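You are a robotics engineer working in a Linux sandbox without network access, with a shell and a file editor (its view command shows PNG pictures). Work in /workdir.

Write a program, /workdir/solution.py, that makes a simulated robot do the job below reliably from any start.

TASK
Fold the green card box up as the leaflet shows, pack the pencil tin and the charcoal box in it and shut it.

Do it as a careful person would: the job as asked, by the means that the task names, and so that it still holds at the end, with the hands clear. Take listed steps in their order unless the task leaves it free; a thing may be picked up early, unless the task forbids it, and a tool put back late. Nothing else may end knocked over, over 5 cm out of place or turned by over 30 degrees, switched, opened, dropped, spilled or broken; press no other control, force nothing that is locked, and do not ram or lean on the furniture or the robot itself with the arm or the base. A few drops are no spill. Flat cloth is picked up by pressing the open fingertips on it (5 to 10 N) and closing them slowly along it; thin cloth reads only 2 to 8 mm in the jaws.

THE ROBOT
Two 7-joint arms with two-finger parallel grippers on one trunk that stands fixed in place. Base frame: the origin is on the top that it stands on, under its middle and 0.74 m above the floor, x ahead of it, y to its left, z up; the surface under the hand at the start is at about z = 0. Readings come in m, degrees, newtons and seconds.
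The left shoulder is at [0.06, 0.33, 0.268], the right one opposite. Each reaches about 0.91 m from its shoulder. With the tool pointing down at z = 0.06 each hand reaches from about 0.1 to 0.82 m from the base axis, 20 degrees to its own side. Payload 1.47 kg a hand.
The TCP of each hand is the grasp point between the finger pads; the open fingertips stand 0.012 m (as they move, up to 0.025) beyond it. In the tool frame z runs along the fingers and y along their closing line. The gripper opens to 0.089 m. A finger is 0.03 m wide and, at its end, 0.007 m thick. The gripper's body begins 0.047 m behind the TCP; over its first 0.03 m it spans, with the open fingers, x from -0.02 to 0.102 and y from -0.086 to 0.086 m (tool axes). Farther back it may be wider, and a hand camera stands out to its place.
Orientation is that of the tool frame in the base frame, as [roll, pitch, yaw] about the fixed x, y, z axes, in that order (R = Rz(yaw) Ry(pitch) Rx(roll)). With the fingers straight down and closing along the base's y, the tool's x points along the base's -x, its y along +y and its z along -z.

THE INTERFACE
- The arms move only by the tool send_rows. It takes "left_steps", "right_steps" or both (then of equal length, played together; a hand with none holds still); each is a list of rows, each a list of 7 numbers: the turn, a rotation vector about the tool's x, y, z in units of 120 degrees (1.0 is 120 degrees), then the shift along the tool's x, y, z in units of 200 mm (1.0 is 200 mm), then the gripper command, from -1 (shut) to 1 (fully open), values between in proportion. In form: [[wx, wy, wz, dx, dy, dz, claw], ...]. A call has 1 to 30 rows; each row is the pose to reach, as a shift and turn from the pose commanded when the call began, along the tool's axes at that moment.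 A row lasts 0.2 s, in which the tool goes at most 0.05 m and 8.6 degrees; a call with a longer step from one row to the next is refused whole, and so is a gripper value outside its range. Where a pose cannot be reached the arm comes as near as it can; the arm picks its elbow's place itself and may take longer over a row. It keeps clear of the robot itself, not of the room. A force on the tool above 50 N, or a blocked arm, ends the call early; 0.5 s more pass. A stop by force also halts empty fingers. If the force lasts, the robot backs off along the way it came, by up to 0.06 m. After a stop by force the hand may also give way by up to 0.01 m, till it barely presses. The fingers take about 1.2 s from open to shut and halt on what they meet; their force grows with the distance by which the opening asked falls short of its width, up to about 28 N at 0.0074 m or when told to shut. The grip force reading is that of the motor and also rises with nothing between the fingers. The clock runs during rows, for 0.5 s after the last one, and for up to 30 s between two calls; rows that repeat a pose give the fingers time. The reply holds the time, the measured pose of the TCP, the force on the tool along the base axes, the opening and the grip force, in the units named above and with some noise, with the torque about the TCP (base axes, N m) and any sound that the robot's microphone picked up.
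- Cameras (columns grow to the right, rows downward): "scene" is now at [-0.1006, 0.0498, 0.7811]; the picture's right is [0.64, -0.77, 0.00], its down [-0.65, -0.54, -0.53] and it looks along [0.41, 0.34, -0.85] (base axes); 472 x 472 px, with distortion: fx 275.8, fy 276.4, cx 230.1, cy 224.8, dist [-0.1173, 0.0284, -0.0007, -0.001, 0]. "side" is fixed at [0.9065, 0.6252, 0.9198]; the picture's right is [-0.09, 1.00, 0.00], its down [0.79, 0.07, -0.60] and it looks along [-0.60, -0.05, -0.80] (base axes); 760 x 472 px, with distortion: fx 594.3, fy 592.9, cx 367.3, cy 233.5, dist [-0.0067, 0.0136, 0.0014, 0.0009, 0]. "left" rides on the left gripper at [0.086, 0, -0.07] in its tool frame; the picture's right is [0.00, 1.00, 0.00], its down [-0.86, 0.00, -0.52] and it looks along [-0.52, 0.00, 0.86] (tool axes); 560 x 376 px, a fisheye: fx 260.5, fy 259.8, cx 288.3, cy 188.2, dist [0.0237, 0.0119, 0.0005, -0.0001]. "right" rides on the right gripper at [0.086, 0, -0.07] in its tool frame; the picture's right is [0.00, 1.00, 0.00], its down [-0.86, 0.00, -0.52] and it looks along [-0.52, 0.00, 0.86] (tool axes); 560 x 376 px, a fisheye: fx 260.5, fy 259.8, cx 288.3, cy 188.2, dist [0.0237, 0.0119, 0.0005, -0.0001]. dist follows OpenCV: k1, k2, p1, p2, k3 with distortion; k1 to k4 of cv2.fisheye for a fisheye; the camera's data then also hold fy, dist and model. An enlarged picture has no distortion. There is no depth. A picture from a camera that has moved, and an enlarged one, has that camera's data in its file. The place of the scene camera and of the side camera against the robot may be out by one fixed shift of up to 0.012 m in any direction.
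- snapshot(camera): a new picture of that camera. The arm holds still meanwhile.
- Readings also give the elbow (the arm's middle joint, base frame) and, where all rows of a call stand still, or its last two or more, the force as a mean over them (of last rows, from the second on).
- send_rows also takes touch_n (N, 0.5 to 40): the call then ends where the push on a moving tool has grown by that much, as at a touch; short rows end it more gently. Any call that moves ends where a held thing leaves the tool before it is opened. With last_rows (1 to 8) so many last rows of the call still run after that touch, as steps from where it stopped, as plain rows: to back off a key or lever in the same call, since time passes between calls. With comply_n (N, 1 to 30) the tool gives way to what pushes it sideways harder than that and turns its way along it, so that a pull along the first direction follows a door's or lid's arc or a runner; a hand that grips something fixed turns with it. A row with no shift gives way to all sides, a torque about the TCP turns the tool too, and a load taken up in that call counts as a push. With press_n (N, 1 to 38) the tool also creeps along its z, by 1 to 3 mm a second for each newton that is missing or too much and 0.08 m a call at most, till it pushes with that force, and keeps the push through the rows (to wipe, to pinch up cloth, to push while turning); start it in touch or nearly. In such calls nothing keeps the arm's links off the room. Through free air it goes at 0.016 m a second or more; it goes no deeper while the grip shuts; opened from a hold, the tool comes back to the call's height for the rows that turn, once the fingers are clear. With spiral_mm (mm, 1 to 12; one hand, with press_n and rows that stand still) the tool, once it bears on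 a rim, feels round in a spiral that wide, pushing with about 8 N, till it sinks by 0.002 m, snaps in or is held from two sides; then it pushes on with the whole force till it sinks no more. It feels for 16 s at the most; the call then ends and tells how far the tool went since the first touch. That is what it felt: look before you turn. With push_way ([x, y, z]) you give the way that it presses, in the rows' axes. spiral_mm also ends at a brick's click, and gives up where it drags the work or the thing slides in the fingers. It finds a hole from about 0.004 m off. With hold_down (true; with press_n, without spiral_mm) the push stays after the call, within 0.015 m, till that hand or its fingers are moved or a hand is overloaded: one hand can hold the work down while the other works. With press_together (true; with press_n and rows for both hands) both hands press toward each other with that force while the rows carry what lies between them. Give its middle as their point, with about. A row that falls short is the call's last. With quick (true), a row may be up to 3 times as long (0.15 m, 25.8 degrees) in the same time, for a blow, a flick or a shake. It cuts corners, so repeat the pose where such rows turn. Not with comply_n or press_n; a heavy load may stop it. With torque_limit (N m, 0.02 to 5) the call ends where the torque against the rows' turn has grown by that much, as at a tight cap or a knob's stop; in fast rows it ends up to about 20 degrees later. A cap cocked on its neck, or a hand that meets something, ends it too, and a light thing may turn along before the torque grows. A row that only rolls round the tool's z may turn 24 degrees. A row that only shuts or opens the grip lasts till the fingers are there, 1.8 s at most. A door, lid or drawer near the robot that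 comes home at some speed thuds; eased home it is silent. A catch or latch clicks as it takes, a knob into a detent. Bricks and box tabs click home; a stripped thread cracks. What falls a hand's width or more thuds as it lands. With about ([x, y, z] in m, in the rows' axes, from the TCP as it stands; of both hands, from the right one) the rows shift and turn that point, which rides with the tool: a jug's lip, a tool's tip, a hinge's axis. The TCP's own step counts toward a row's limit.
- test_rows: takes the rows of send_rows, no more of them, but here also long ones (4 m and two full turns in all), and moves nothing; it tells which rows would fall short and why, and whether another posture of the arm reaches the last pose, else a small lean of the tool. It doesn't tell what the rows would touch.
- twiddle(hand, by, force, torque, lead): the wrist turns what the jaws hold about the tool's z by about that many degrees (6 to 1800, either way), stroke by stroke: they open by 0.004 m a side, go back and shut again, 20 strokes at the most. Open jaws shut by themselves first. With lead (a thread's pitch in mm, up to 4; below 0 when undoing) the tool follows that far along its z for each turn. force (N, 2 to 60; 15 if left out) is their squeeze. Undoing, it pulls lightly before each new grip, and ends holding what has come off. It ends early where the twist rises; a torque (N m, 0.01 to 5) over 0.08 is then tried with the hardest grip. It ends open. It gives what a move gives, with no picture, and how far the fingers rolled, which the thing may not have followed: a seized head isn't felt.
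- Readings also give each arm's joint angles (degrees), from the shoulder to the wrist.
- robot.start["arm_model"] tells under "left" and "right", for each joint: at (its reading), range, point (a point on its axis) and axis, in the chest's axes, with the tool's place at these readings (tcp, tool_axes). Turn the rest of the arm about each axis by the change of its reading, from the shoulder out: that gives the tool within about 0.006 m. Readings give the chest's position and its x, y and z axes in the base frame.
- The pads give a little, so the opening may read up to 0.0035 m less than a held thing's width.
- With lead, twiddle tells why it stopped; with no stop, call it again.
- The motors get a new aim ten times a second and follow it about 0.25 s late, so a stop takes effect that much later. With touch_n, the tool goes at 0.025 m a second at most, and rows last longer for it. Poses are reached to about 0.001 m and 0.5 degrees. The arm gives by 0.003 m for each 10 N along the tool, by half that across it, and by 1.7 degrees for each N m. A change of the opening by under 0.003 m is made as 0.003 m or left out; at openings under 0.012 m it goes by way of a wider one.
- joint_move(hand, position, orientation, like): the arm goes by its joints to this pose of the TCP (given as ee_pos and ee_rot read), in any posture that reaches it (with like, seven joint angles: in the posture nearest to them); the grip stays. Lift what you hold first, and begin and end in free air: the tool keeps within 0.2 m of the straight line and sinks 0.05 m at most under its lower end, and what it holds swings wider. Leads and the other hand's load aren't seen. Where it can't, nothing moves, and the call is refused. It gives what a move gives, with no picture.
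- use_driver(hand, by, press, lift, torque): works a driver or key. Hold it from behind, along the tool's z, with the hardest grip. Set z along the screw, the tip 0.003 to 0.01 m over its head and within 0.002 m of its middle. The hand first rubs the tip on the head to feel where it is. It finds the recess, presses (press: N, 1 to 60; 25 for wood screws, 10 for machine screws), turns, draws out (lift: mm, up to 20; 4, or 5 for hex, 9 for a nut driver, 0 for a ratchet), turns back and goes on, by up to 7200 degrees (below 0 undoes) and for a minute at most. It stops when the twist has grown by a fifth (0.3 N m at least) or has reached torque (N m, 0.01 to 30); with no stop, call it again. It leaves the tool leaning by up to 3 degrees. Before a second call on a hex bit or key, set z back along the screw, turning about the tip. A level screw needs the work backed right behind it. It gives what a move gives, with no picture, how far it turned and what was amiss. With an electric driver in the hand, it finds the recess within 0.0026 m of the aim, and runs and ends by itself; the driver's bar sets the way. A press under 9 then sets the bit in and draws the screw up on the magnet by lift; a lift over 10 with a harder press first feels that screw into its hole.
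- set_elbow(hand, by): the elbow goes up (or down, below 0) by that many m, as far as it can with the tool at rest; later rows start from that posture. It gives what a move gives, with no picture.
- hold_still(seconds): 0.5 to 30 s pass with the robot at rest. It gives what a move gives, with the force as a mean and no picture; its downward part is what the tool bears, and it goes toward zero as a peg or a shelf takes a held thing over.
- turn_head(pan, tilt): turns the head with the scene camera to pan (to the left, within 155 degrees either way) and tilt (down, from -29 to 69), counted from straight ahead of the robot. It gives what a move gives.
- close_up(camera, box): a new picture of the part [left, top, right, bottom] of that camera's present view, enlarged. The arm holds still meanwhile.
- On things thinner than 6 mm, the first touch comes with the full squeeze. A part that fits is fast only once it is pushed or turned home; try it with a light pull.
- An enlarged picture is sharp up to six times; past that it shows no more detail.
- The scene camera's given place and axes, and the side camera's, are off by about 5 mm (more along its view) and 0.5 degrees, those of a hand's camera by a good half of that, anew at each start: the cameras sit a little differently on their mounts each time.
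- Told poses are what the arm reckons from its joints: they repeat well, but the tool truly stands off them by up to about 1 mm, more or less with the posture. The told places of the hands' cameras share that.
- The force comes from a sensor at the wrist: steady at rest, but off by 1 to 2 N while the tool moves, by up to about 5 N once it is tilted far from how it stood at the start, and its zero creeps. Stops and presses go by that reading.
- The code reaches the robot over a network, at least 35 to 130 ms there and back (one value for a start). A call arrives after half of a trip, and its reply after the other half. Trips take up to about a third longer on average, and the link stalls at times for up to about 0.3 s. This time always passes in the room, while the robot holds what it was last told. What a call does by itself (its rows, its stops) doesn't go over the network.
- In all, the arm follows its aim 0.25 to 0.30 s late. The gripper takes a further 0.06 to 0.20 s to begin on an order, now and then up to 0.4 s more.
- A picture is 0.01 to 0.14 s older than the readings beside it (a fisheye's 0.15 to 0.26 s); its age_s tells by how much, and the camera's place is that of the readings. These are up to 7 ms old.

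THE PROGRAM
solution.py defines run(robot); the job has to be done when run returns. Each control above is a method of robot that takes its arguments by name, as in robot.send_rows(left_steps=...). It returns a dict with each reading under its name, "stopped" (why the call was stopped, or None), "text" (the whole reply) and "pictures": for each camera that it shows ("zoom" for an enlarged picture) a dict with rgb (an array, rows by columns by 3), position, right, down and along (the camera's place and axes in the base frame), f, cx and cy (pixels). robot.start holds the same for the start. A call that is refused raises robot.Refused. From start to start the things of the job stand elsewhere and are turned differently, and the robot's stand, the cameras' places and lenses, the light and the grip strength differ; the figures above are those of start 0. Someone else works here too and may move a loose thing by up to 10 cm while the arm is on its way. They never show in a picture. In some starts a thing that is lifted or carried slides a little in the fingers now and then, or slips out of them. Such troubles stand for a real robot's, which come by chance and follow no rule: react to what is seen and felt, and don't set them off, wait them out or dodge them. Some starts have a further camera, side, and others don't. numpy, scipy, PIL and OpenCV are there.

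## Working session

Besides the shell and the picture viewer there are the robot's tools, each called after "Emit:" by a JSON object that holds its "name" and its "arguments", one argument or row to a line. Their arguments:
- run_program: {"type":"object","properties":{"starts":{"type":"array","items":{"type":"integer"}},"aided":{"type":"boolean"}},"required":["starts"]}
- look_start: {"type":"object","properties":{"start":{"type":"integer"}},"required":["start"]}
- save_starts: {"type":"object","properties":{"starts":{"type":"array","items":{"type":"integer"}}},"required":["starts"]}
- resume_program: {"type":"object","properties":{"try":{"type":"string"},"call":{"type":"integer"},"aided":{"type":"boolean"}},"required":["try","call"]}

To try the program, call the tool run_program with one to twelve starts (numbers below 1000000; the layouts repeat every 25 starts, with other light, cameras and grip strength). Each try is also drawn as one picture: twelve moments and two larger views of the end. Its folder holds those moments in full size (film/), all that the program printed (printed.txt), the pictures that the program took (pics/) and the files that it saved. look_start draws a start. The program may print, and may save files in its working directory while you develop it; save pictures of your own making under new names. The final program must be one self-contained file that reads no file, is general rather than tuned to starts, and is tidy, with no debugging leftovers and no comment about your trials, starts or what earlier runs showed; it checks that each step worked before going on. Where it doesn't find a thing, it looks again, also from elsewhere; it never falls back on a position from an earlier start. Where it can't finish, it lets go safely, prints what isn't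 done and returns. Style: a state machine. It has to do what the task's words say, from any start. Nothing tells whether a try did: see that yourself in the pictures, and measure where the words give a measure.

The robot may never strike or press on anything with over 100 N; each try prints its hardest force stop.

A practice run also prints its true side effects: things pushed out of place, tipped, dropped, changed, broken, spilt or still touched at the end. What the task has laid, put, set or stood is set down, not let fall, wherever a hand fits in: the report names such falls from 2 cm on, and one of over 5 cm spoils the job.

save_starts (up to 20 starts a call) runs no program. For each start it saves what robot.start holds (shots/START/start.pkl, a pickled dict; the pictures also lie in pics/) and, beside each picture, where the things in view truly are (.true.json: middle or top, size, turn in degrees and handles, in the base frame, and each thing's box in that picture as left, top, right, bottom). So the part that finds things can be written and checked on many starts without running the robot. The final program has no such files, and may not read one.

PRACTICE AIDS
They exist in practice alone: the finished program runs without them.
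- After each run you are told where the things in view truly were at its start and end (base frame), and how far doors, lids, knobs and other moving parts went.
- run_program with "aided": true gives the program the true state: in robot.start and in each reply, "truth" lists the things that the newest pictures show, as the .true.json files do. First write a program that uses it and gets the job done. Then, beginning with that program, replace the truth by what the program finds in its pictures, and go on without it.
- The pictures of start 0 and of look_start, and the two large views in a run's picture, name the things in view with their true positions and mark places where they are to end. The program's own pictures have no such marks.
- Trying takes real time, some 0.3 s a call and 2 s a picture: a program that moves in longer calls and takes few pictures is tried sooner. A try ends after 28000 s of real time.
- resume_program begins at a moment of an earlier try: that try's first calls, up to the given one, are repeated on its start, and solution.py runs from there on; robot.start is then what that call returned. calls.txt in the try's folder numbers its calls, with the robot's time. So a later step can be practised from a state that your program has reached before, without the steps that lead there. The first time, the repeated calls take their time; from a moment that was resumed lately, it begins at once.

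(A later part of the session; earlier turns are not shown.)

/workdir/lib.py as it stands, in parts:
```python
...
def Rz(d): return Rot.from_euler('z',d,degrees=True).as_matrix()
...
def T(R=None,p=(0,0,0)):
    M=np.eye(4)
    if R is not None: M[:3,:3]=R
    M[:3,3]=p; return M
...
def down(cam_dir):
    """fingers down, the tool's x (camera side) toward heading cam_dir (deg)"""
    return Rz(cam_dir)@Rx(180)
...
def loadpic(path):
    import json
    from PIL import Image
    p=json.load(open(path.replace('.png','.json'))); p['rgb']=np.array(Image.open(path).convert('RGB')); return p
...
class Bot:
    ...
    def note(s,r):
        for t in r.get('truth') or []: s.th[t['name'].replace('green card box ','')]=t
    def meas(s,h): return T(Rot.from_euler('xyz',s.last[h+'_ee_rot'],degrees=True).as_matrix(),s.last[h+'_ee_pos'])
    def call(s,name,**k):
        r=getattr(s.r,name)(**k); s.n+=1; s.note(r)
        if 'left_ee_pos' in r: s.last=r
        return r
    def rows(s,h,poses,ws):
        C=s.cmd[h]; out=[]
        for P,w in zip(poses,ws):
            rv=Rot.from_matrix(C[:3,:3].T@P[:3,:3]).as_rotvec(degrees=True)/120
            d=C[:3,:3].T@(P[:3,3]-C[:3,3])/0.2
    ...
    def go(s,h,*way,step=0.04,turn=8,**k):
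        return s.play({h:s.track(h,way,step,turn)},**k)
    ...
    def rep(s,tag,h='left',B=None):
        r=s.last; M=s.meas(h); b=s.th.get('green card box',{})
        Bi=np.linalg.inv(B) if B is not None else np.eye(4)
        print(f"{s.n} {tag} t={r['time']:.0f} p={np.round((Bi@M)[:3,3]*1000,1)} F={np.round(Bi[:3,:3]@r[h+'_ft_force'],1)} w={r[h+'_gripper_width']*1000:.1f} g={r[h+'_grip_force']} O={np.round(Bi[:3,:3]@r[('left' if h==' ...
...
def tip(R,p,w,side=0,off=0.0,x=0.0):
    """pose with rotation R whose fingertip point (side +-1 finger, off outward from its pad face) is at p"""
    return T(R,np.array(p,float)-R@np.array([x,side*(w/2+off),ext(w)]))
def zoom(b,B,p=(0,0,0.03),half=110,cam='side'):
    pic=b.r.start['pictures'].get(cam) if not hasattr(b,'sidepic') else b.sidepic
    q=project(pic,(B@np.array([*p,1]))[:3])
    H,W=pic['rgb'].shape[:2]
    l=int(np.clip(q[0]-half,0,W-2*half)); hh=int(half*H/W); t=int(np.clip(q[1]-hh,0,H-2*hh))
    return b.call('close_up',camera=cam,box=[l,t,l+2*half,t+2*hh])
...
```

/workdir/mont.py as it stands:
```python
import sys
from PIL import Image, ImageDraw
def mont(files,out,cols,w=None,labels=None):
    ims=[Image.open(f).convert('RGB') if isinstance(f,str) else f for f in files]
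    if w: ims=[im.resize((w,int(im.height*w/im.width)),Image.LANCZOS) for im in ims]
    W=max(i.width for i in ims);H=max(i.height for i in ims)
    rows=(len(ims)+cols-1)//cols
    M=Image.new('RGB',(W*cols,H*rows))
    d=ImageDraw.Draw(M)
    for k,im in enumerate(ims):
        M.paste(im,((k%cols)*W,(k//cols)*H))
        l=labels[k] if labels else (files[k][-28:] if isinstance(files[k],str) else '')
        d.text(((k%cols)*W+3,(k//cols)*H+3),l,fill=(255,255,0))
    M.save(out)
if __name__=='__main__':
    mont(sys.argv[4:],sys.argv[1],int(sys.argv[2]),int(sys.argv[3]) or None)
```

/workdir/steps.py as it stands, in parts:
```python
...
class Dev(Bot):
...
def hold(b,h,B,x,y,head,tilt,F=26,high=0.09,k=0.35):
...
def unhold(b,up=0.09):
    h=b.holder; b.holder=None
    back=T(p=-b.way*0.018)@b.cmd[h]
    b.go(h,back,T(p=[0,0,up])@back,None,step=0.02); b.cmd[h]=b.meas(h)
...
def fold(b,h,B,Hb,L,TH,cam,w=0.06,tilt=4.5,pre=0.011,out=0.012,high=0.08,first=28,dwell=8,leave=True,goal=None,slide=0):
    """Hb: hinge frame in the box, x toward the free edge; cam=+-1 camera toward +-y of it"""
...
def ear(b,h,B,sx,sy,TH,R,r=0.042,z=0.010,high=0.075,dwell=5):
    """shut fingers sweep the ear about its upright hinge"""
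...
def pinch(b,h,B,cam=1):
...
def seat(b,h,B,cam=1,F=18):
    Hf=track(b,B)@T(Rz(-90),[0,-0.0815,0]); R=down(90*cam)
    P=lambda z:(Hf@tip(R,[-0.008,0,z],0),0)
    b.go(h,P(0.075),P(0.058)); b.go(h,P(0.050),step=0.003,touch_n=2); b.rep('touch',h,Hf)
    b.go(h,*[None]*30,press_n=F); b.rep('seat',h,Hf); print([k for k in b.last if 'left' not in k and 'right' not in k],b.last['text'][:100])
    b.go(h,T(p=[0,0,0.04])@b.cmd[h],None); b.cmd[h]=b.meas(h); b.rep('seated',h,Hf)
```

```bash
cd /workdir && cat steps.py && cat solution.py && cat kin.py && cat geo.py && ls runs | tail -5
```

```text
from lib import *
sin=lambda d:np.sin(np.radians(d)); cos=lambda d:np.cos(np.radians(d))
OTHER={'left':'right','right':'left'}
class Dev(Bot):
    holder=None; way=np.array([0.05,0.3,-0.95])
    def B(s):
        from geo import boxpose
        t=s.th['green card box']; return T(Rz(t['yaw']),[*t['centre'][:2],0])
    def F(s,h): return np.array(s.last[h+'_ft_force'])
def hold(b,h,B,x,y,head,tilt,F=26,high=0.09,k=0.35):
    R=Rz(head)@Ry(-tilt)@down(0); ex=-0.015 if tilt>0 else 0
    P=lambda z:B@tip(R,[x,y,z],0,x=ex)
    b.go(h,(P(high),0),P(0.010)); b.chk(h)
    b.go(h,P(0.004),step=0.003)
    u=B[:3,:3]@Rz(head)@[1,0,0]; way=np.array([0,0,-1])-u*k*sin(2*tilt)
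    b.way=way/np.linalg.norm(way); pw=b.cmd[h][:3,:3].T@way/np.linalg.norm(way)
    b.go(h,*[None]*10,press_n=F,hold_down=True,push_way=[float(v) for v in pw]); b.rep('hold',h,B); b.holder=h; b.held=b.meas(h)[:3,3]
    if b.last['stopped']: raise SystemExit
def unhold(b,up=0.09):
    h=b.holder; b.holder=None
    back=T(p=-b.way*0.018)@b.cmd[h]
    b.go(h,back,T(p=[0,0,up])@back,None,step=0.02); b.cmd[h]=b.meas(h)
def track(b,B):
    """B moved along with the holder"""
    d=b.meas(b.holder)[:3,3]-b.held; return T(p=[d[0],d[1],0])@B
def fold(b,h,B,Hb,L,TH,cam,w=0.06,tilt=4.5,pre=0.011,out=0.012,high=0.08,first=28,dwell=8,leave=True,goal=None,slide=0):
    """Hb: hinge frame in the box, x toward the free edge; cam=+-1 camera toward +-y of it"""
    R=Ry(tilt)@down(90*cam); sB=1 if (R@[0,1,0])[0]>0 else -1
    Hf=track(b,B)@Hb
    P=lambda u,z,v=0:(Hf@tip(R,[u,v,z],w,sB),w)
    b.go(h,P(L+out,high)); b.chk(h); b.go(h,P(L+out,0.008)); b.chk(h)
    b.go(h,P(L+out,-0.004),step=0.003,touch_n=1.5)
    z0=(np.linalg.inv(Hf)@b.cmd[h]@[0,sB*w/2,ext(w),1])[2]
    r=L-pre
    at=lambda t:P(r*cos(t)-0.0015*sin(t),z0+(r+0.002)*sin(t),np.interp(t,[60,100],[0,slide]))
    enter=lambda:[P(L+0.002,z0),P(L-pre*0.5,z0),P(r,z0)]
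    b.go(h,*enter(),*[at(t) for t in np.linspace(0,first,8)],None); b.rep(f'lift z0={z0:.4f}',h,Hf)
    b.go(h,P(L+0.008,z0+r*sin(first)),P(L+0.008,z0+0.0005),None); b.rep('set',h,Hf)
    Hf=track(b,B)@Hb
    b.go(h,*enter(),*[at(t) for t in np.linspace(0,45,9)],None); b.rep('up 45',h,Hf)
    if np.linalg.norm(b.F(h))<1.5: raise SystemExit
    Hf=track(b,B)@Hb
    b.go(h,*[at(t) for t in np.linspace(45,TH,int((TH-45)/7)+1)[1:]],None); b.rep(f'over {TH}',h,Hf)
    def ang():
        q=np.linalg.inv(track(b,B)@Hb)@b.meas(h)@[0,sB*b.last[h+'_gripper_width']/2,ext(w),1]
        return np.degrees(np.arctan2(q[2]-z0-0.0015,q[0])-np.arcsin(0.0015/np.hypot(q[0],q[2])))
    for i in range(5):
        if not goal or ang()>goal-1: break
        TH+=min(8,1.5*(goal-ang())+1); b.go(h,at(TH),None,None); b.rep(f'more {TH:.0f} est {ang():.1f}',h,Hf)
    if dwell: b.call('hold_still',seconds=float(dwell)); b.rep(f'dwelt est {ang():.1f}',h,Hf)
    if not leave: return P
    b.go(h,*[at(t) for t in np.arange(TH-15,89,-15)],at(90),P(0.012,r,slide),P(0.012,high,slide),step=0.02); b.rep('free',h,Hf)
def ear(b,h,B,sx,sy,TH,R,r=0.042,z=0.010,high=0.075,dwell=5):
    """shut fingers sweep the ear about its upright hinge"""
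    B=track(b,B)
    def P(t,o=0.0015,z=z):
        d=np.array([-sx*sin(t),sy*cos(t),0]); n=np.array([sx*cos(t),sy*sin(t),0]); m=R.T@n
        c=np.array([sx*0.0865,sy*0.0782,z])+r*d+n*o
        return (B@T(R,c-R@[0.015*np.clip(-m[0]*4,-1,1),0.012*np.clip(-m[1]*4,-1,1),ext(0)]),0)
    b.go(h,P(0,0.02,high)); b.chk(h); b.go(h,P(0,0.02)); b.chk(h)
    b.go(h,*[P(t) for t in np.linspace(0,90,8)],None); b.rep(f'ear 90',h,B)
    b.go(h,*[P(t) for t in np.linspace(90,TH,7)[1:]],*[None]*int(1+dwell*5)); b.rep(f'ear {TH}',h,B)
    b.go(h,*[P(t) for t in np.linspace(TH,70,5)[1:]],None); b.rep('back',h,B)
    b.go(h,P(70,z=high)); b.rep('free',h,B)
def nudge(b,h,B,sx,y,R,high=0.075):
    B=track(b,B); P=lambda x,z:(B@T(R,np.array([sx*(x+0.015),y,z])-R@[0,0,ext(0)]),0)
    b.go(h,P(0.11,high),P(0.11,0.035)); b.go(h,P(0.085,0.035),None,step=0.01); b.rep('nudge',h,B)
    b.go(h,P(0.11,0.035),P(0.11,high),step=0.02); b.rep('nudged',h,B)
def front(b,h,B,cam=1,w=0.04,pre=0.011,first=48):
    Hb=T(Rz(-90),[0,-0.0815,0]); L=0.1025; Hf=track(b,B)@Hb
    R0=down(90*cam); sB=1 if (R0@[0,1,0])[0]>0 else -1
    P=lambda u,z,tilt=6.5,w=w,s=1:(Hf@tip(Ry(tilt)@R0,[u,0,z],w,sB*s),w)
    b.go(h,P(L+0.012,0.1)); b.chk(h); b.go(h,P(L+0.012,0.008)); b.chk(h)
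    b.go(h,P(L+0.012,-0.004),step=0.003,touch_n=1.5)
    z0=(np.linalg.inv(Hf)@b.cmd[h]@[0,sB*w/2,ext(w),1])[2]
    r=0.05-pre; at=lambda t:P(0.0525+r*cos(t)-0.0015*sin(t),z0+(r+0.002)*sin(t))
    enter=lambda:[P(L+0.002,z0),P(L-pre*0.5,z0),P(L-pre,z0)]
    b.go(h,*enter(),*[at(t) for t in np.linspace(0,24,6)],None); b.rep(f'lift z0={z0:.4f}',h,Hf)
    b.go(h,*[at(t) for t in np.linspace(24,first,6)[1:]],None); b.rep(f'lift',h,Hf)
    b.go(h,P(L+0.008,z0+r*sin(first)),P(L+0.008,z0+0.0005),None); b.rep('set',h,Hf)
    Hf=track(b,B)@Hb; r=L-0.013
    at=lambda t:P(r*cos(t)-0.0015*sin(t),z0+(r+0.002)*sin(t))
    b.go(h,*enter(),at(0),None); b.rep('in',h,Hf)
    b.go(h,*[at(t) for t in np.linspace(0,45,12)[1:]],None); b.rep(f'up 45',h,Hf)
    if np.linalg.norm(b.F(h))<1.0: raise SystemExit
    b.go(h,P(0.03,0.07),P(0,0.071),None,step=0.01); b.rep(f'up 90',h,Hf)
    top=lambda t,r=0.021,d=0.0:P(-0.002-r*sin(t)+(0.002-d)*cos(t),0.0507+r*cos(t)+(0.002-d)*sin(t),2)
    for a in (25,50,75):
        b.go(h,*[top(t,d=0.007) for t in np.linspace(a-25,a,5)[1:]],None); b.rep(f'top',h,Hf); b.chk(h,0.012)
    b.call('hold_still',seconds=8.0); b.rep('dwelt',h,Hf)
    b.go(h,*[top(t) for t in (60,30,0)],P(0.04,0.085),P(0.08,0.085),None); b.rep('free',h,Hf)
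def pinch(b,h,B,cam=1):
    Hb=T(Rz(-90),[0,-0.0815,0]); Hf=track(b,B)@Hb
    R0=down(90*cam); sB=1 if (R0@[0,1,0])[0]>0 else -1
    A=lambda u,z,tilt,w:(Hf@tip(Ry(tilt)@R0,[u,0,z],w,-sB),w)
    def AB(u,z,uB=0.002,zB=0.025): return A(u,z,np.degrees(np.arctan2(z-zB,uB-u)),np.hypot(z-zB,uB-u))
    b.go(h,A(0.055,0.085,38,0.054),None); b.chk(h)
    b.go(h,*[A(u,z,38,0.054) for u,z in ((0.02,0.084),(-0.005,0.082),(-0.027,0.074),(-0.042,0.06))],None,step=0.008); b.rep('A',h,Hf)
    r=0.041
    way=[AB(-0.0066-r*cos(be)-0.0005*sin(be),0.0515-r*sin(be)+0.0005*cos(be),zB=np.interp(be,[10,68],[0.025,0.0135])) for be in (10,25,40,55)]
    b.go(h,*way,None,step=0.004,turn=4); b.rep(f'be',h,Hf); b.chk(h,0.012)
    b.go(h,A(-0.022,0.012,0,0.028),A(-0.0235,0.0048,0,0.028),None,step=0.004); b.rep('low',h,Hf)
    b.go(h,A(-0.006,0.0075,0,0),None,None,None); b.rep('pinch',h,Hf); print(b.last['text'][-150:])
    for i in range(4):
        if b.last[h+'_gripper_width']<0.0115: break
        P0=A(-0.0033,0.009,0,0)[0]; c=(P0@[0,0,ext(0),1])[:3]
        b.go(h,*[about(Hf[:3,0],a,c)@P0 for a in (4,-4,4,-4,0)],None,turn=4); b.rep('rock',h,Hf); print(b.last['text'][-150:])
    b.go(h,A(-0.0033,0.005,0,0),None,None); b.rep('down',h,Hf)
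    b.go(h,A(-0.018,0.007,0,0.032),None); b.rep('open',h,Hf); b.go(h,A(-0.018,0.1,0,0.032),None); b.rep('free',h,Hf); zoom(b,B,half=130)
def seat(b,h,B,cam=1,F=18):
    Hf=track(b,B)@T(Rz(-90),[0,-0.0815,0]); R=down(90*cam)
    P=lambda z:(Hf@tip(R,[-0.008,0,z],0),0)
    b.go(h,P(0.075),P(0.058)); b.go(h,P(0.050),step=0.003,touch_n=2); b.rep('touch',h,Hf)
    b.go(h,*[None]*30,press_n=F); b.rep('seat',h,Hf); print([k for k in b.last if 'left' not in k and 'right' not in k],b.last['text'][:100])
    b.go(h,T(p=[0,0,0.04])@b.cmd[h],None); b.cmd[h]=b.meas(h); b.rep('seated',h,Hf)
import sys; sys.path.insert(0,'/workdir')
from steps import *
def run(robot):
    b=Dev(robot); h='left'; b.sidepic=loadpic('/workdir/shots/10/pics/000_side.png')
    b.holder='right'; b.held=b.meas('right')[:3,3]; B=b.B()
    seat(b,h,B); unhold(b); B=b.B()
    G=lambda z,w:(B@tip(down(0),[0,-0.0782,z],0),w)
    b.go(h,G(0.09,0.035),G(0.03,0.035)); b.go(h,G(0.03,0),None); b.holder=h; b.held=b.meas(h)[:3,3]; b.rep('grip',h,B)
    h='right'; R=Rz(-100)@Ry(-18)@down(0)
    for sx in (1,-1): ear(b,h,B,sx,1,152,R)
    zoom(b,B,half=160); print('CALL',b.n)
    b.go(h,(B@tip(down(-90),[0,0.33,0.12],0),0)); b.chk(h)
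    b.go('left',G(0.03,0.035),None,G(0.12,0.035))
    b.go('left',B@tip(down(90),[0,0.0,0.14],0)); b.chk('left')
    B=b.B(); hold(b,'left',B,0,0.16,90,50,high=0.12); print(b.last['left_joint angles'],b.last['right_joint angles']); B=b.B(); print('CALL',b.n)
    b.go(h,B@tip(down(0),[0,0.33,0.12],0),B@tip(down(90),[0,0.33,0.12],0)); b.chk(h); print(b.last['right_joint angles'])
    fold(b,h,B,T(Rz(0),[0.082,0.205,0]),0.0415,160,1,w=0.04,goal=153,slide=0.035)
    fold(b,h,B,T(Rz(180),[-0.082,0.205,0]),0.0415,160,-1,w=0.04,goal=153,slide=-0.035)
    print('CALL',b.n)
    fold(b,h,B,T(Rz(90),[0,0.2837,0]),0.0403,160,-1,w=0.03,goal=153)
    zoom(b,B,p=(0,0.15,0.03),half=160)
from lib import *
class Arm:
    def __init__(s,start,h):
        m=start['arm_model'][h]; c=np.array(start['chest position']); A=np.array(start['chest axes']).T
        s.q0=np.array(m['at']); s.lim=np.array(m['range'])
        s.pt=np.array(m['point'])@A.T+c; s.ax=np.array(m['axis'])@A.T; s.ax/=np.linalg.norm(s.ax,axis=1)[:,None]
        u,_,v=np.linalg.svd(A@np.array(m['tool_axes']).T); s.M=T(u@v,A@m['tcp']+c)
        s.K=np.array([[[0,-a[2],a[1]],[a[2],0,-a[0]],[-a[1],a[0],0]] for a in s.ax]); s.K2=s.K@s.K
    def fk(s,q):
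        d=np.radians(q-s.q0); Rs=np.eye(3)+np.sin(d)[:,None,None]*s.K+(1-np.cos(d))[:,None,None]*s.K2
        R=np.eye(3); p=np.zeros(3); P=[];Ax=[]
        for i in range(7):
            P.append(R@s.pt[i]+p); Ax.append(R@s.ax[i]); R=R@Rs[i]; p=P[-1]-R@s.pt[i]
        return T(R,p)@s.M,np.array(P),np.array(Ax)
    def ik(s,G,q,n=60):
        q=np.array(q,float)
        for i in range(n):
            M,P,Ax=s.fk(q); e=np.r_[G[:3,3]-M[:3,3],0.3*Rot.from_matrix(G[:3,:3]@M[:3,:3].T).as_rotvec()]
            err=np.linalg.norm(e)
            if err<3e-4: break
            J=np.vstack([np.cross(Ax,M[:3,3]-P).T,0.3*Ax.T])
            dq=J.T@np.linalg.solve(J@J.T+4e-4*np.eye(6),e*min(1,0.08/err))
            q=np.clip(q+np.degrees(dq),s.lim[:,0]+2,s.lim[:,1]-2)
        return q,err
if __name__=='__main__':
    import pickle
    st=pickle.load(open('shots/10/start.pkl','rb')); a=Arm(st,'right')
    print(a.fk(a.q0)[0])
    for tilt in (0,15,30,40,45,50,55,60,70):
        q=a.q0.copy(); out=None
        for d in np.arange(0.5,0.95,0.005):
            R=Rz(68)@Ry(-tilt)@down(0); G=tip(R,[0.06+d*np.cos(np.radians(68)),-0.33+d*np.sin(np.radians(68)),0.003],0)
            q,e=a.ik(G,q,200)
            if e>1e-3: break
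            out=(d,np.round(q),np.round(a.fk(q)[1][[3,5],2],3))
        print(tilt,out)
import json,glob,pickle,numpy as np
def truth(s):
    th={}
    for f in glob.glob(f'shots/{s}/pics/*.true.json'):
        for t in json.load(open(f))['things']: th[t['name'].replace('green card box ','')]=t
    return th
def boxpose(th):
    a=np.radians(th['green card box']['yaw'])
    # refine yaw from pivots
    ps=[('right side','left side',0),('right front ear','left front ear',0),('right back ear','left back ear',0),('back wall','inner wall',np.pi/2)]
    v=0
    for p,q,o in ps:
        if p in th and q in th:
            for k in ('pivot','centre'):
                d=np.array(th[p][k][:2])-th[q][k][:2]
                v=v+complex(*d)*np.exp(-1j*o)
    if v!=0: a=np.angle(v)
    return np.array(th['green card box']['centre'][:2]),a
if __name__=='__main__':
    acc={}
    for s in sorted(int(p.split('/')[1]) for p in glob.glob('shots/*/start.pkl')):
        th=truth(s); c,a=boxpose(th)
        R=np.array([[np.cos(a),np.sin(a)],[-np.sin(a),np.cos(a)]])
        for n,t in th.items():
            if 'moves' in t or n=='inside':
                for k in ('centre','pivot','top'):
                    if k in t: acc.setdefault((n,k),[]).append(R@(np.array(t[k][:2])-c))
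                if 'handles' in t: acc.setdefault((n,'handle'),[]).append(R@(np.array(t['handles'][0][:2])-c))
                if 'axis' in t: acc.setdefault((n,'axis'),[]).append(R@(np.array(t['axis'][:2]))/1000)
    for k in sorted(acc): print(k,len(acc[k]),np.round(np.mean(acc[k],0)*1000,1),np.round(np.std(acc[k],0)*1000,1))
042_start10
043_start10
044_start10
045_start10
046_start10
```

View /workdir/start0/pics/000_scene.png

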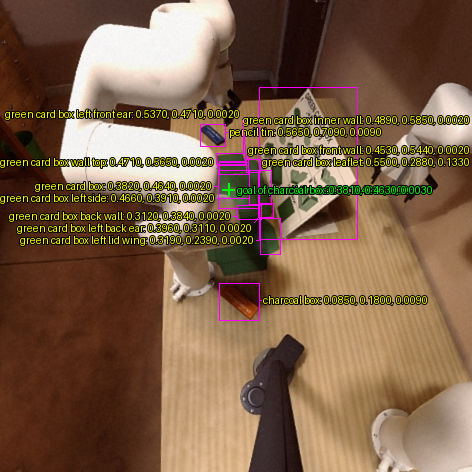

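View /workdir/start0/pics/000_side.png

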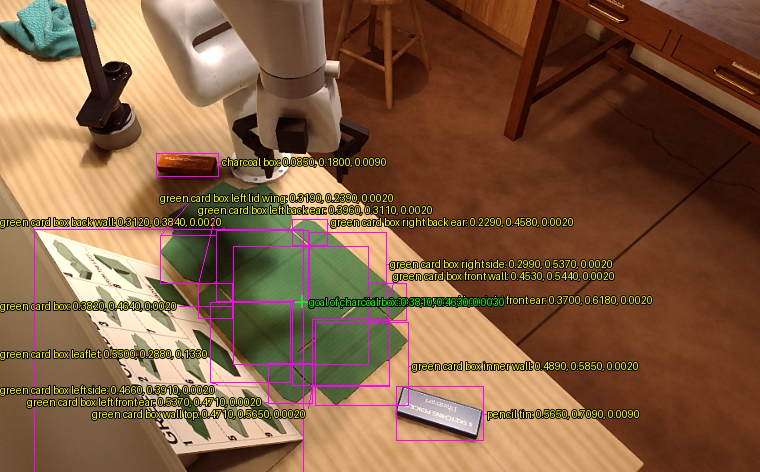

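```bash
cd /workdir && ls . runs/046_start10 runs/046_start10/film runs/046_start10/pics; cat runs/046_start10/printed.txt | cut -c1-260; tail -15 runs/046_start10/calls.txt
```

```text
.:
__pycache__
exp_sides.py
geo.py
kin.py
lib.py
maps.py
mont.py
pics
pr.sh
runs
shots
solution.py
start0
steps.py
tab.py

runs/046_start10:
calls.txt
film
film.png
printed.txt
solution.py

runs/046_start10/film:
00_149s.png
01_149s.png
02_160s.png
03_160s.png
04_169s.png
05_169s.png
06_179s.png
07_179s.png
08_188s.png
09_188s.png
10_188s.png
11_188s.png
2 touch t=172 p=[-7.7  0.9 77.3] F=[-0.3  0.3  0.5] w=0.0 g=21.8 O=[-2 -2 27] box=[371, 470, 1],168.0,0 | FW=90 IW=98 LBE=-12 LS=90 RBE=-13 RFE=90 RS=90 WT=81 stopped in row 3 (left hand): the force on the tool changed by as much as was asked; the commanded po
3 seat t=179 p=[-5.8 -0.8 76.5] F=[-3.8  5.7 18.2] w=0.0 g=21.7 O=[-1 -2 27] box=[371, 470, 1],168.0,0 | FW=89 IW=94 LBE=-12 LS=90 RBE=-13 RFE=90 RS=90 WT=85  
['stopped', 'text', 'time', 'chest position', 'chest axes', 'head pan, tilt', 'truth', 'pictures'] time: 178.8
left_ee_pos: [0.3875, 0.5439, 0.0765]
left_ee_rot: [179.7, 0.1, 168.1]
left_ft_force: [-
4 seated t=180 p=[ -7.7   0.6 107.7] F=[-0.   0.2  0.1] w=0.0 g=22.0 O=[-1 -2 27] box=[371, 470, 1],168.0,0 | FW=89 IW=94 LBE=-12 LS=90 RBE=-13 RFE=90 RS=90 WT=85  
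7 grip t=186 p=[ -0.3 -77.9  55.2] F=[ 0.  -0.2 -0.1] w=9.7 g=27.6 O=[ 0  0 -1] box=[366, 460, 2],168.0,0 | FW=90 IW=95 LBE=-12 LS=90 RBE=-13 RFE=90 RS=90 WT=85  
NOT REACHED right 0.0223 4.6 None [57.3, 44.9, 23.7, 85.4, -33.8, 33.3, 29.0] [0.2193 0.3543 0.0953] [0.2405 0.3608 0.0976] [-0.3, -0.1, -0.6]
67 160.6 s send_rows
68 161.9 s send_rows
69 162.9 s send_rows
70 164.5 s send_rows
71 165.7 s send_rows
72 168.0 s send_rows
73 169.4 s send_rows
74 170.8 s send_rows
75 172.2 s send_rows
76 178.8 s send_rows
77 180.0 s send_rows
78 182.0 s send_rows
79 183.6 s send_rows
80 185.8 s send_rows
81 188.4 s send_rowsls: cannot access 'runs/046_start10/pics': No such file or directory
```

```bash
cd /workdir && ls pics | head -30; ls runs; ls runs/00[1-9]*/ | head -60
```

```text
003_start7
004_start10
005_start10
006_start10
007_start10
008_start10
009_start10
010_start10
011_start10
012_start10
013_start10
014_start10
015_start10
016_start10
017_start10
018_start10
019_start10
020_start10
021_start10
022_start10
023_start10
024_start10
025_start10
026_start10
027_start10
028_start10
029_start10
030_start10
031_start10
032_start10
033_start10
034_start10
035_start10
036_start10
037_start10
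038_start10
039_start10
040_start10
041_start10
042_start10
043_start10
044_start10
045_start10
046_start10
runs/003_start7/:
calls.txt
film
film.png
pics
printed.txt
solution.py

runs/004_start10/:
calls.txt
film
film.png
pics
printed.txt
solution.py

runs/005_start10/:
calls.txt
film
film.png
pics
printed.txt
solution.py

runs/006_start10/:
calls.txt
film
film.png
pics
printed.txt
solution.py

runs/007_start10/:
calls.txt
film
film.png
pics
printed.txt
solution.py

runs/008_start10/:
calls.txt
film
film.png
pics
printed.txt
solution.py

runs/009_start10/:
calls.txt
film
film.png
pics
printed.txt
solution.py
```

View /workdir/runs/046_start10/film/11_188s.png

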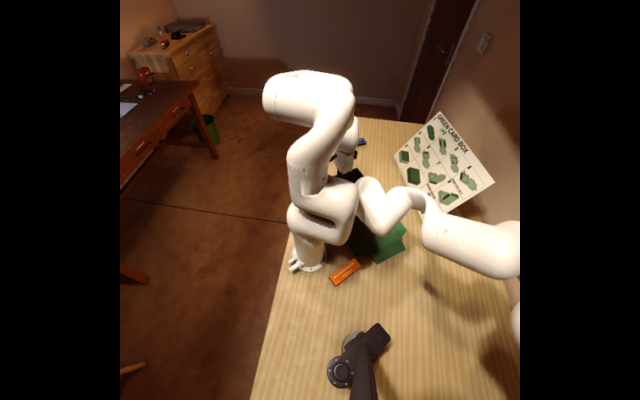

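```bash
cd /workdir && ls runs/00[3-6]*/pics; ls /tmp/*.png
```

```text
runs/003_start7/pics:
000_left.json
000_left.png
000_right.json
000_right.png
000_scene.json
000_scene.png
000_side.json
000_side.png
001_zoom.json
001_zoom.png
002_zoom.json
002_zoom.png
003_zoom.json
003_zoom.png
004_zoom.json
004_zoom.png
005_zoom.json
005_zoom.png
006_zoom.json
006_zoom.png
007_zoom.json
007_zoom.png

runs/004_start10/pics:
000_left.json
000_left.png
000_right.json
000_right.png
000_scene.json
000_scene.png
000_side.json
000_side.png
002_left.json
002_left.png
004_zoom.json
004_zoom.png
007_zoom.json
007_zoom.png
009_zoom.json
009_zoom.png
014_zoom.json
014_zoom.png
016_zoom.json
016_zoom.png
019_zoom.json
019_zoom.png
021_zoom.json
021_zoom.png

runs/005_start10/pics:
000_left.json
000_left.png
000_right.json
000_right.png
000_scene.json
000_scene.png
000_side.json
000_side.png
015_zoom.json
015_zoom.png
020_zoom.json
020_zoom.png

runs/006_start10/pics:
000_left.json
000_left.png
000_right.json
000_right.png
000_scene.json
000_scene.png
000_side.json
000_side.png
008_zoom.json
008_zoom.png
018_zoom.json
018_zoom.png
023_zoom.json
023_zoom.png
/tmp/a.png
/tmp/b.png
```

```bash
cd /workdir && python3 mont.py /tmp/a.png 3 520 runs/003_start7/pics/00[2-7]_zoom.png
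```

```text
(no output)
```

View /tmp/a.png

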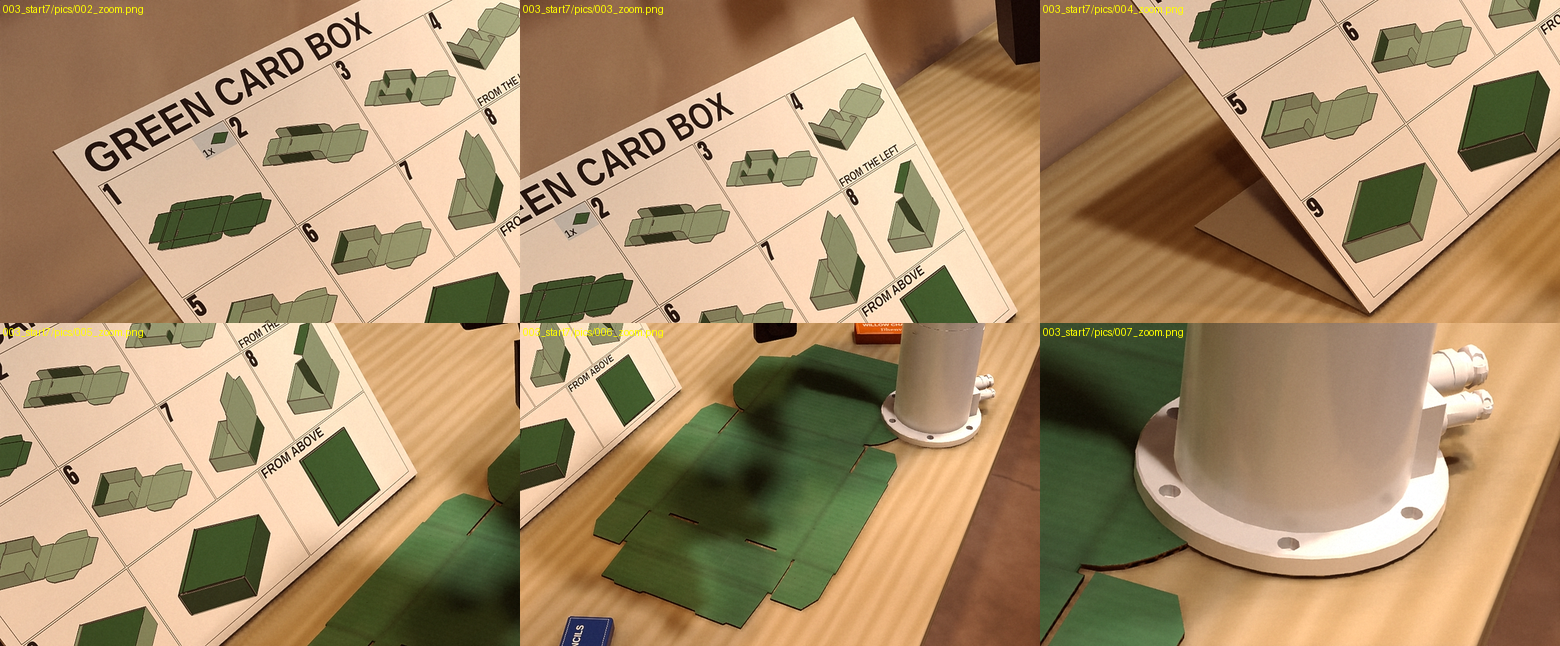

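```bash
cd /workdir && cat maps.py && python3 maps.py 10 0 7 13 14 16 1 4 5 2 6 9
```

```text
import pickle,json,sys
from lib import *
from geo import truth
half=[(0,-184),(31,-184),(31,-187),(64,-187),(64,-184),(80.5,-184),(83,-137),(88,-131),(88,-81),(90.5,-81),(90.5,-137),(123.5,-137),(134,-118),(136,-78),(136,78),(134,117.5),(123.5,135),(90.5,135),(86,131),(83,136),(105,146),(118,162),(123.5,180),(123.5,260),(110,275),(83,277),(77,284),(65,324),(0,324)]
OUT=np.array(half+[(-x,y) for x,y in half[::-1]])/1000
def draw(s):
    st=pickle.load(open(f'shots/{s}/start.pkl','rb')); th=truth(s)
    res=0.004; xr=(-0.35,0.95); yr=(-0.7,1.0)
    im=ortho(st['pictures']['side'],np.eye(4),xr,yr,res,0); im2=ortho(st['pictures']['scene'],np.eye(4),xr,yr,res,0)
    m=im.sum(-1)==0; im[m]=im2[m]; im=im.copy()
    px=lambda P:np.int32(np.stack([(P[:,0]-xr[0])/res,(yr[1]-P[:,1])/res],1))
    for n,t in th.items():
        R=Rz(t.get('yaw',0))[:2,:2]; c=np.array(t.get('centre',[0,0])[:2])
        if n=='green card box': cv2.polylines(im,[px(OUT@R.T+c)],True,(0,255,0),1)
        elif any(k in n for k in('tin','charcoal','leaflet')):
            a,b_=t['size'][:2]; cv2.polylines(im,[px(np.array([[a,b_],[a,-b_],[-a,-b_],[-a,b_]])/2@R.T+c)],True,(255,255,0) if 'leaf' in n else (0,200,255),1)
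    for c,r in(((0.06,0.33),0.063),((0.06,-0.33),0.063),((-0.02,0),0.05),((0.06,0.33),0.71),((0.06,-0.33),0.71)):
        cv2.circle(im,tuple(int(v) for v in px(np.array([c]))[0]),int(r/res),(255,0,255),1)
    cv2.putText(im,str(s),(5,20),0,0.7,(255,255,255),2)
    return im
if __name__=='__main__':
    ims=[draw(int(s)) for s in sys.argv[1:]]
    save('/tmp/a.png',np.vstack([np.hstack(ims[i:i+4]) for i in range(0,len(ims),4)]))
```

View /tmp/a.png

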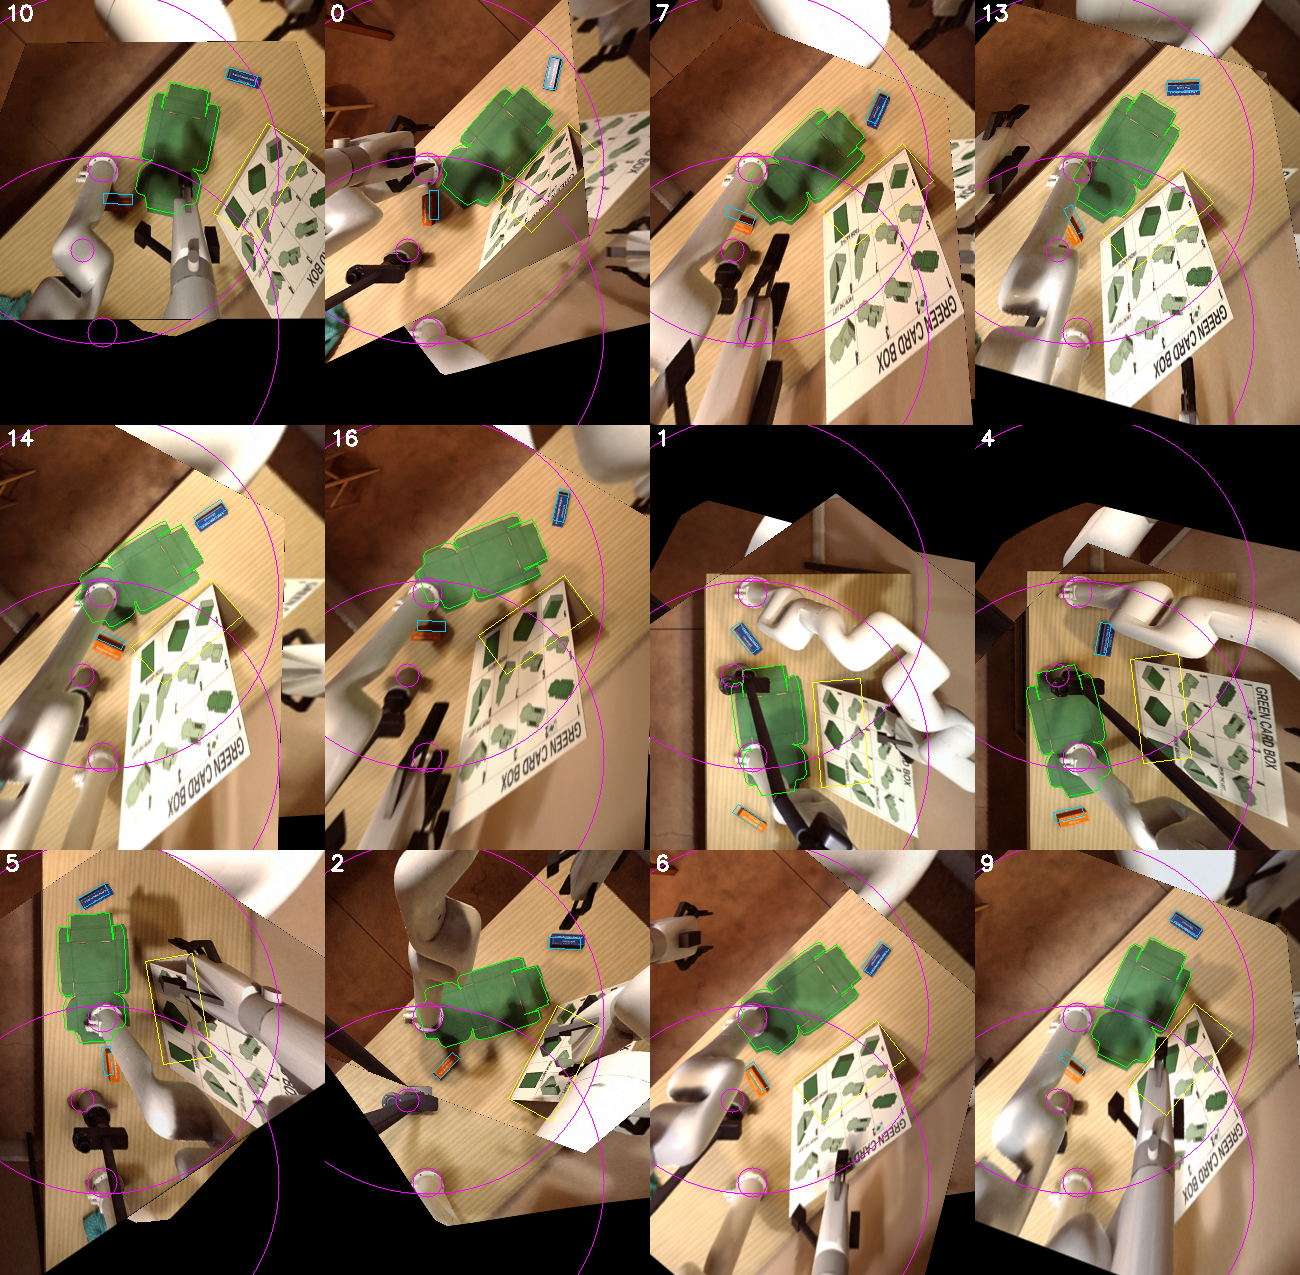

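```bash
cd /workdir && python3 - <<'E'
import re
s=open('lib.py').read()
s=s.replace("r=getattr(s.r,name)(**k); s.n+=1; s.note(r)\n","r=getattr(s.r,name)(**k); s.n+=1; s.note(r)\n        for kk,v in r.items():\n            if not kk.startswith(('left_','right_','chest','head')) and kk not in ('stopped','text','time','truth','pictures'): print('   !!',s.n,name,kk,str(v)[:150])\n        for m in ('click','sound','thud','heard'):\n            if m in r.get('text',''): i=r['text'].index(m); print('   !!',s.n,r['text'][max(0,i-40):i+60].replace('\\n',' ')); break\n")
open('lib.py','w').write(s)
E
cat > solution.py <<'E'
import sys; sys.path.insert(0,'/workdir')
from steps import *
def run(robot):
    b=Dev(robot); h='left'; b.sidepic=loadpic('/workdir/shots/10/pics/000_side.png')
    b.holder='right'; b.held=b.meas('right')[:3,3]; B=b.B()
    pinch(b,h,B); seat(b,h,B); unhold(b); B=b.B()
    G=lambda z,w:(B@tip(down(0),[0,-0.0782,z],0),w)
    b.go(h,G(0.09,0.035),G(0.03,0.035)); b.go(h,G(0.03,0),None); b.rep('grip',h,B)
    B=B@T(p=[0,-0.09,0]); b.go(h,G(0.032,0),G(0.03,0),None,step=0.015); b.go(h,G(0.03,0.035),None,G(0.12,0.035)); B=b.B(); b.rep('moved',h,B)
    hold(b,'right',B,0,0.262,-100,47); B=b.B(); print('CALL',b.n,b.last['left_joint angles'])
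    for sx in (1,-1): ear(b,h,B,sx,1,152,down(0))
    zoom(b,B,half=160); print('CALL',b.n)
    fold(b,h,B,T(Rz(0),[0.082,0.235,0]),0.0415,155,-1,w=0.04,goal=150,slide=-0.05)
    fold(b,h,B,T(Rz(180),[-0.082,0.235,0]),0.0415,155,1,w=0.04,goal=150,slide=0.05)
    print('CALL',b.n)
    zoom(b,B,p=(0,0.15,0.03),half=160)
E
```

```text
(no output)
```

Emit:
{"name": "resume_program", "arguments": {
  "try": "041_start10",
  "call": 63,
  "aided": true
}}

```text
start 10: the program ran to its end; ended at 230 s after 38 calls; force stops 0; side effects: kit box lid is still touched; picture: runs/047_start10/film.png
truly, at the start (base frame, m): green card box middle [0.368, 0.472, 0.002], turned 168.0 degrees; pencil tin middle [0.614, 0.692, 0.009], turned -17.0 degrees; green card box inside top [0.368, 0.47, 0.003], turned 168.0 degrees; charcoal box middle [0.121, 0.204, 0.009], turned -1.0 degrees; green card box lid flap middle [0.303, 0.175, 0.002], turned to 0.0 degrees (shut 90.0, open 0.0); green card box left lid wing middle [0.422, 0.244, 0.002], turned to 0.0 degrees (shut 90.0, open 0.0); green card box front wall middle [0.391, 0.575, 0.002], turned to -0.0 degrees (shut 90.0, open 0.0); green card box wall top middle [0.397, 0.603, 0.002], turned to -0.0 degrees (shut 90.0, open 0.0); green card box right front ear middle [0.282, 0.6, 0.002], turned to -0.0 degrees (shut 90.0, open 0.0); green card box right side middle [0.259, 0.495, 0.002], turned to 0.0 degrees (shut 90.0, open 0.0); green card box inner wall middle [0.402, 0.629, 0.002], turned to 0.0 degrees (shut 90.0, open 0.0); green card box left front ear middle [0.499, 0.553, 0.002], turned to -0.0 degrees (shut 90.0, open 0.0); green card box left side middle [0.477, 0.448, 0.002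], turned to 0.0 degrees (shut 90.0, open 0.0); green card box lid middle [0.324, 0.269, 0.002], turned to 0.0 degrees (shut 90.0, open 0.0); green card box back wall middle [0.345, 0.368, 0.002], turned to -0.0 degrees (shut 90.0, open 0.0); green card box leaflet middle [0.694, 0.276, 0.133], turned -121.0 degrees
truly, at the end (base frame, m): green card box middle [0.384, 0.548, 0.002], turned 168.0 degrees; pencil tin middle [0.614, 0.692, 0.009], turned -17.0 degrees; green card box inside top [0.384, 0.546, 0.003], turned 168.0 degrees; charcoal box middle [0.121, 0.204, 0.009], turned -1.0 degrees; green card box lid flap middle [0.321, 0.251, 0.001], turned to 0.2 degrees (shut 90.0, open 0.0); green card box lid middle [0.341, 0.345, 0.001], turned to 0.0 degrees (shut 90.0, open 0.0); green card box right lid wing middle [0.242, 0.363, 0.002], turned to 0.2 degrees (shut 90.0, open 0.0); green card box left lid wing middle [0.439, 0.321, 0.002], turned to 0.2 degrees (shut 90.0, open 0.0); green card box right back ear middle [0.31, 0.482, 0.026], turned to 85.8 degrees (shut 90.0, open 0.0); green card box back wall middle [0.362, 0.444, 0.002], turned to -0.1 degrees (shut 90.0, open 0.0); green card box left back ear middle [0.426, 0.457, 0.026], turned to 86.0 degrees (shut 90.0, open 0.0); green card box right side middle [0.3, 0.566, 0.026], turned to 89.5 degrees (shut 90.0, open 0.0); green card box left side middle [0.469, 0.53, 0.026], turned to 89.5 degrees (shut 90.0, open 0.0); green card box right front ear middle [0.345, 0.637, 0.026], turned to 89.6 degrees (shut 90.0, open 0.0); green card box wall top middle [0.401, 0.625, 0.051], turned to 87.1 degrees (shut 90.0, open 0.0); green card box inner wall middle [0.4, 0.621, 0.027], turned to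 92.0 degrees (shut 90.0, open 0.0)
truly, parts that move: green card box lid flap turns from 90 (shut) to 0 (open) degrees: 0 at the start, 0 to 0.2 on the way, 0.2 at the end; green card box left lid wing turns from 90 (shut) to 0 (open) degrees: 0 at the start, 0 to 0.2 on the way, 0.2 at the end; green card box front wall turns from 90 (shut) to 0 (open) degrees: -0 at the start, -0 to 90.6 on the way, 89.4 at the end; green card box wall top turns from 90 (shut) to 0 (open) degrees: -0 at the start, -0 to 97.5 on the way, 87.1 at the end; green card box right front ear turns from 90 (shut) to 0 (open) degrees: -0 at the start, -0 to 93.7 on the way, 89.6 at the end; green card box right side turns from 90 (shut) to 0 (open) degrees: 0 at the start, 0 to 90.3 on the way, 89.5 at the end; green card box inner wall turns from 90 (shut) to 0 (open) degrees: 0 at the start, 0 to 109 on the way, 92 at the end; green card box left front ear turns from 90 (shut) to 0 (open) degrees: -0 at the start, -0 to -0 on the way, -0 at the end
90 RS=90 WT=87  
   !! 26 send_rows left joints allow a turn about the tool's z of [310.0, -40.0]
   !! 27 send_rows left joints allow a turn about the tool's z of [310.0, -40.0]
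27 ear 152 t=209 p=[49.9 54.3 35.4] F=[-0.7 -0.  -0.2] w=0.0 g=22.7 O=[ 1  3 28] box=[384, 548, 2],168.0,0 | FW=89 IW=92 LBE=-12 LS=90 RBE=147 RFE=90 RS=90 WT=87  
   !! 28 send_rows left joints allow a turn about the tool's z of [360.0, -40.0]
28 back t=210 p=[ 61.8 106.5  34.9] F=[-0.   0.1  0.2] w=0.0 g=23.1 O=[ 1  3 28] box=[384, 548, 2],168.0,0 | FW=89 IW=92 LBE=-12 LS=90 RBE=86 RFE=90 RS=90 WT=87  
   !! 29 send_rows left joints allow a turn about the tool's z of [360.0, -80.0]
29 free t=211 p=[ 62.  106.5 100.4] F=[0.  0.  0.1] w=0.0 g=23.1 O=[ 1  3 28] box=[384, 548, 2],168.0,0 | FW=89 IW=92 LBE=-12 LS=90 RBE=86 RFE=90 RS=90 WT=87  
   !! 30 send_rows left joints allow a turn about the tool's z of [330.0, -10.0]
   !! 31 send_rows left joints allow a turn about the tool's z of [360.0, -20.0]
   !! 32 send_rows left joints allow a turn about the tool's z of [330.0, -20.0]
32 ear 90 t=216 p=[-44.4  91.4  35.4] F=[-0.4  0.7  0.1] w=0.0 g=22.9 O=[ 1  3 28] box=[384, 548, 2],168.0,0 | FW=89 IW=92 LBE=93 LS=90 RBE=86 RFE=90 RS=90 WT=87  
   !! 33 send_rows left joints allow a turn about the tool's z of [360.0, -30.0]
   !! 34 send_rows left joints allow a turn about the tool's z of [360.0, -30.0]
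34 ear 152 t=224 p=[-50.6  53.7  35.4] F=[0.7 0.  0.2] w=0.0 g=22.9 O=[ 1  3 28] box=[384, 548, 2],168.0,0 | FW=89 IW=92 LBE=147 LS=90 RBE=86 RFE=90 RS=90 WT=87  
   !! 35 send_rows left joints allow a turn about the tool's z of [360.0, -20.0]
35 back t=226 p=[-63.  105.8  34.8] F=[0.  0.  0.4] w=0.0 g=22.7 O=[ 1  3 28] box=[384, 548, 2],168.0,0 | FW=89 IW=92 LBE=86 LS=90 RBE=86 RFE=90 RS=90 WT=87  
   !! 36 send_rows left joints allow a turn about the tool's z of [330.0, -20.0]
36 free t=227 p=[-62.4 106.3 100.5] F=[ 0.7 -0.1  0.4] w=0.0 g=22.5 O=[ 1  3 28] box=[384, 548, 2],168.0,0 | FW=89 IW=92 LBE=86 LS=90 RBE=86 RFE=90 RS=90 WT=87  
   !! 37 close_up 2.37 times; it has an f, cx and cy of its own 
CALL 37
   !! 38 send_rows left hand out of reach, approached as far as the arm can row 11 (row 11: the arm would meet the robot's body; short by 0.016 m and 7.0 degrees)
   !! 38 send_rows left joints allow a turn about the tool's z of [240.0, 0.0]
NOT REACHED left 0.0346 14.0 None [-23.8, -63.6, 23.2, 181.1, 25.4, 59.2, 66.7] [0.2203 0.3428 0.1057] [0.2523 0.3561 0.1052] [0.3, 0.2, 0.2]
```

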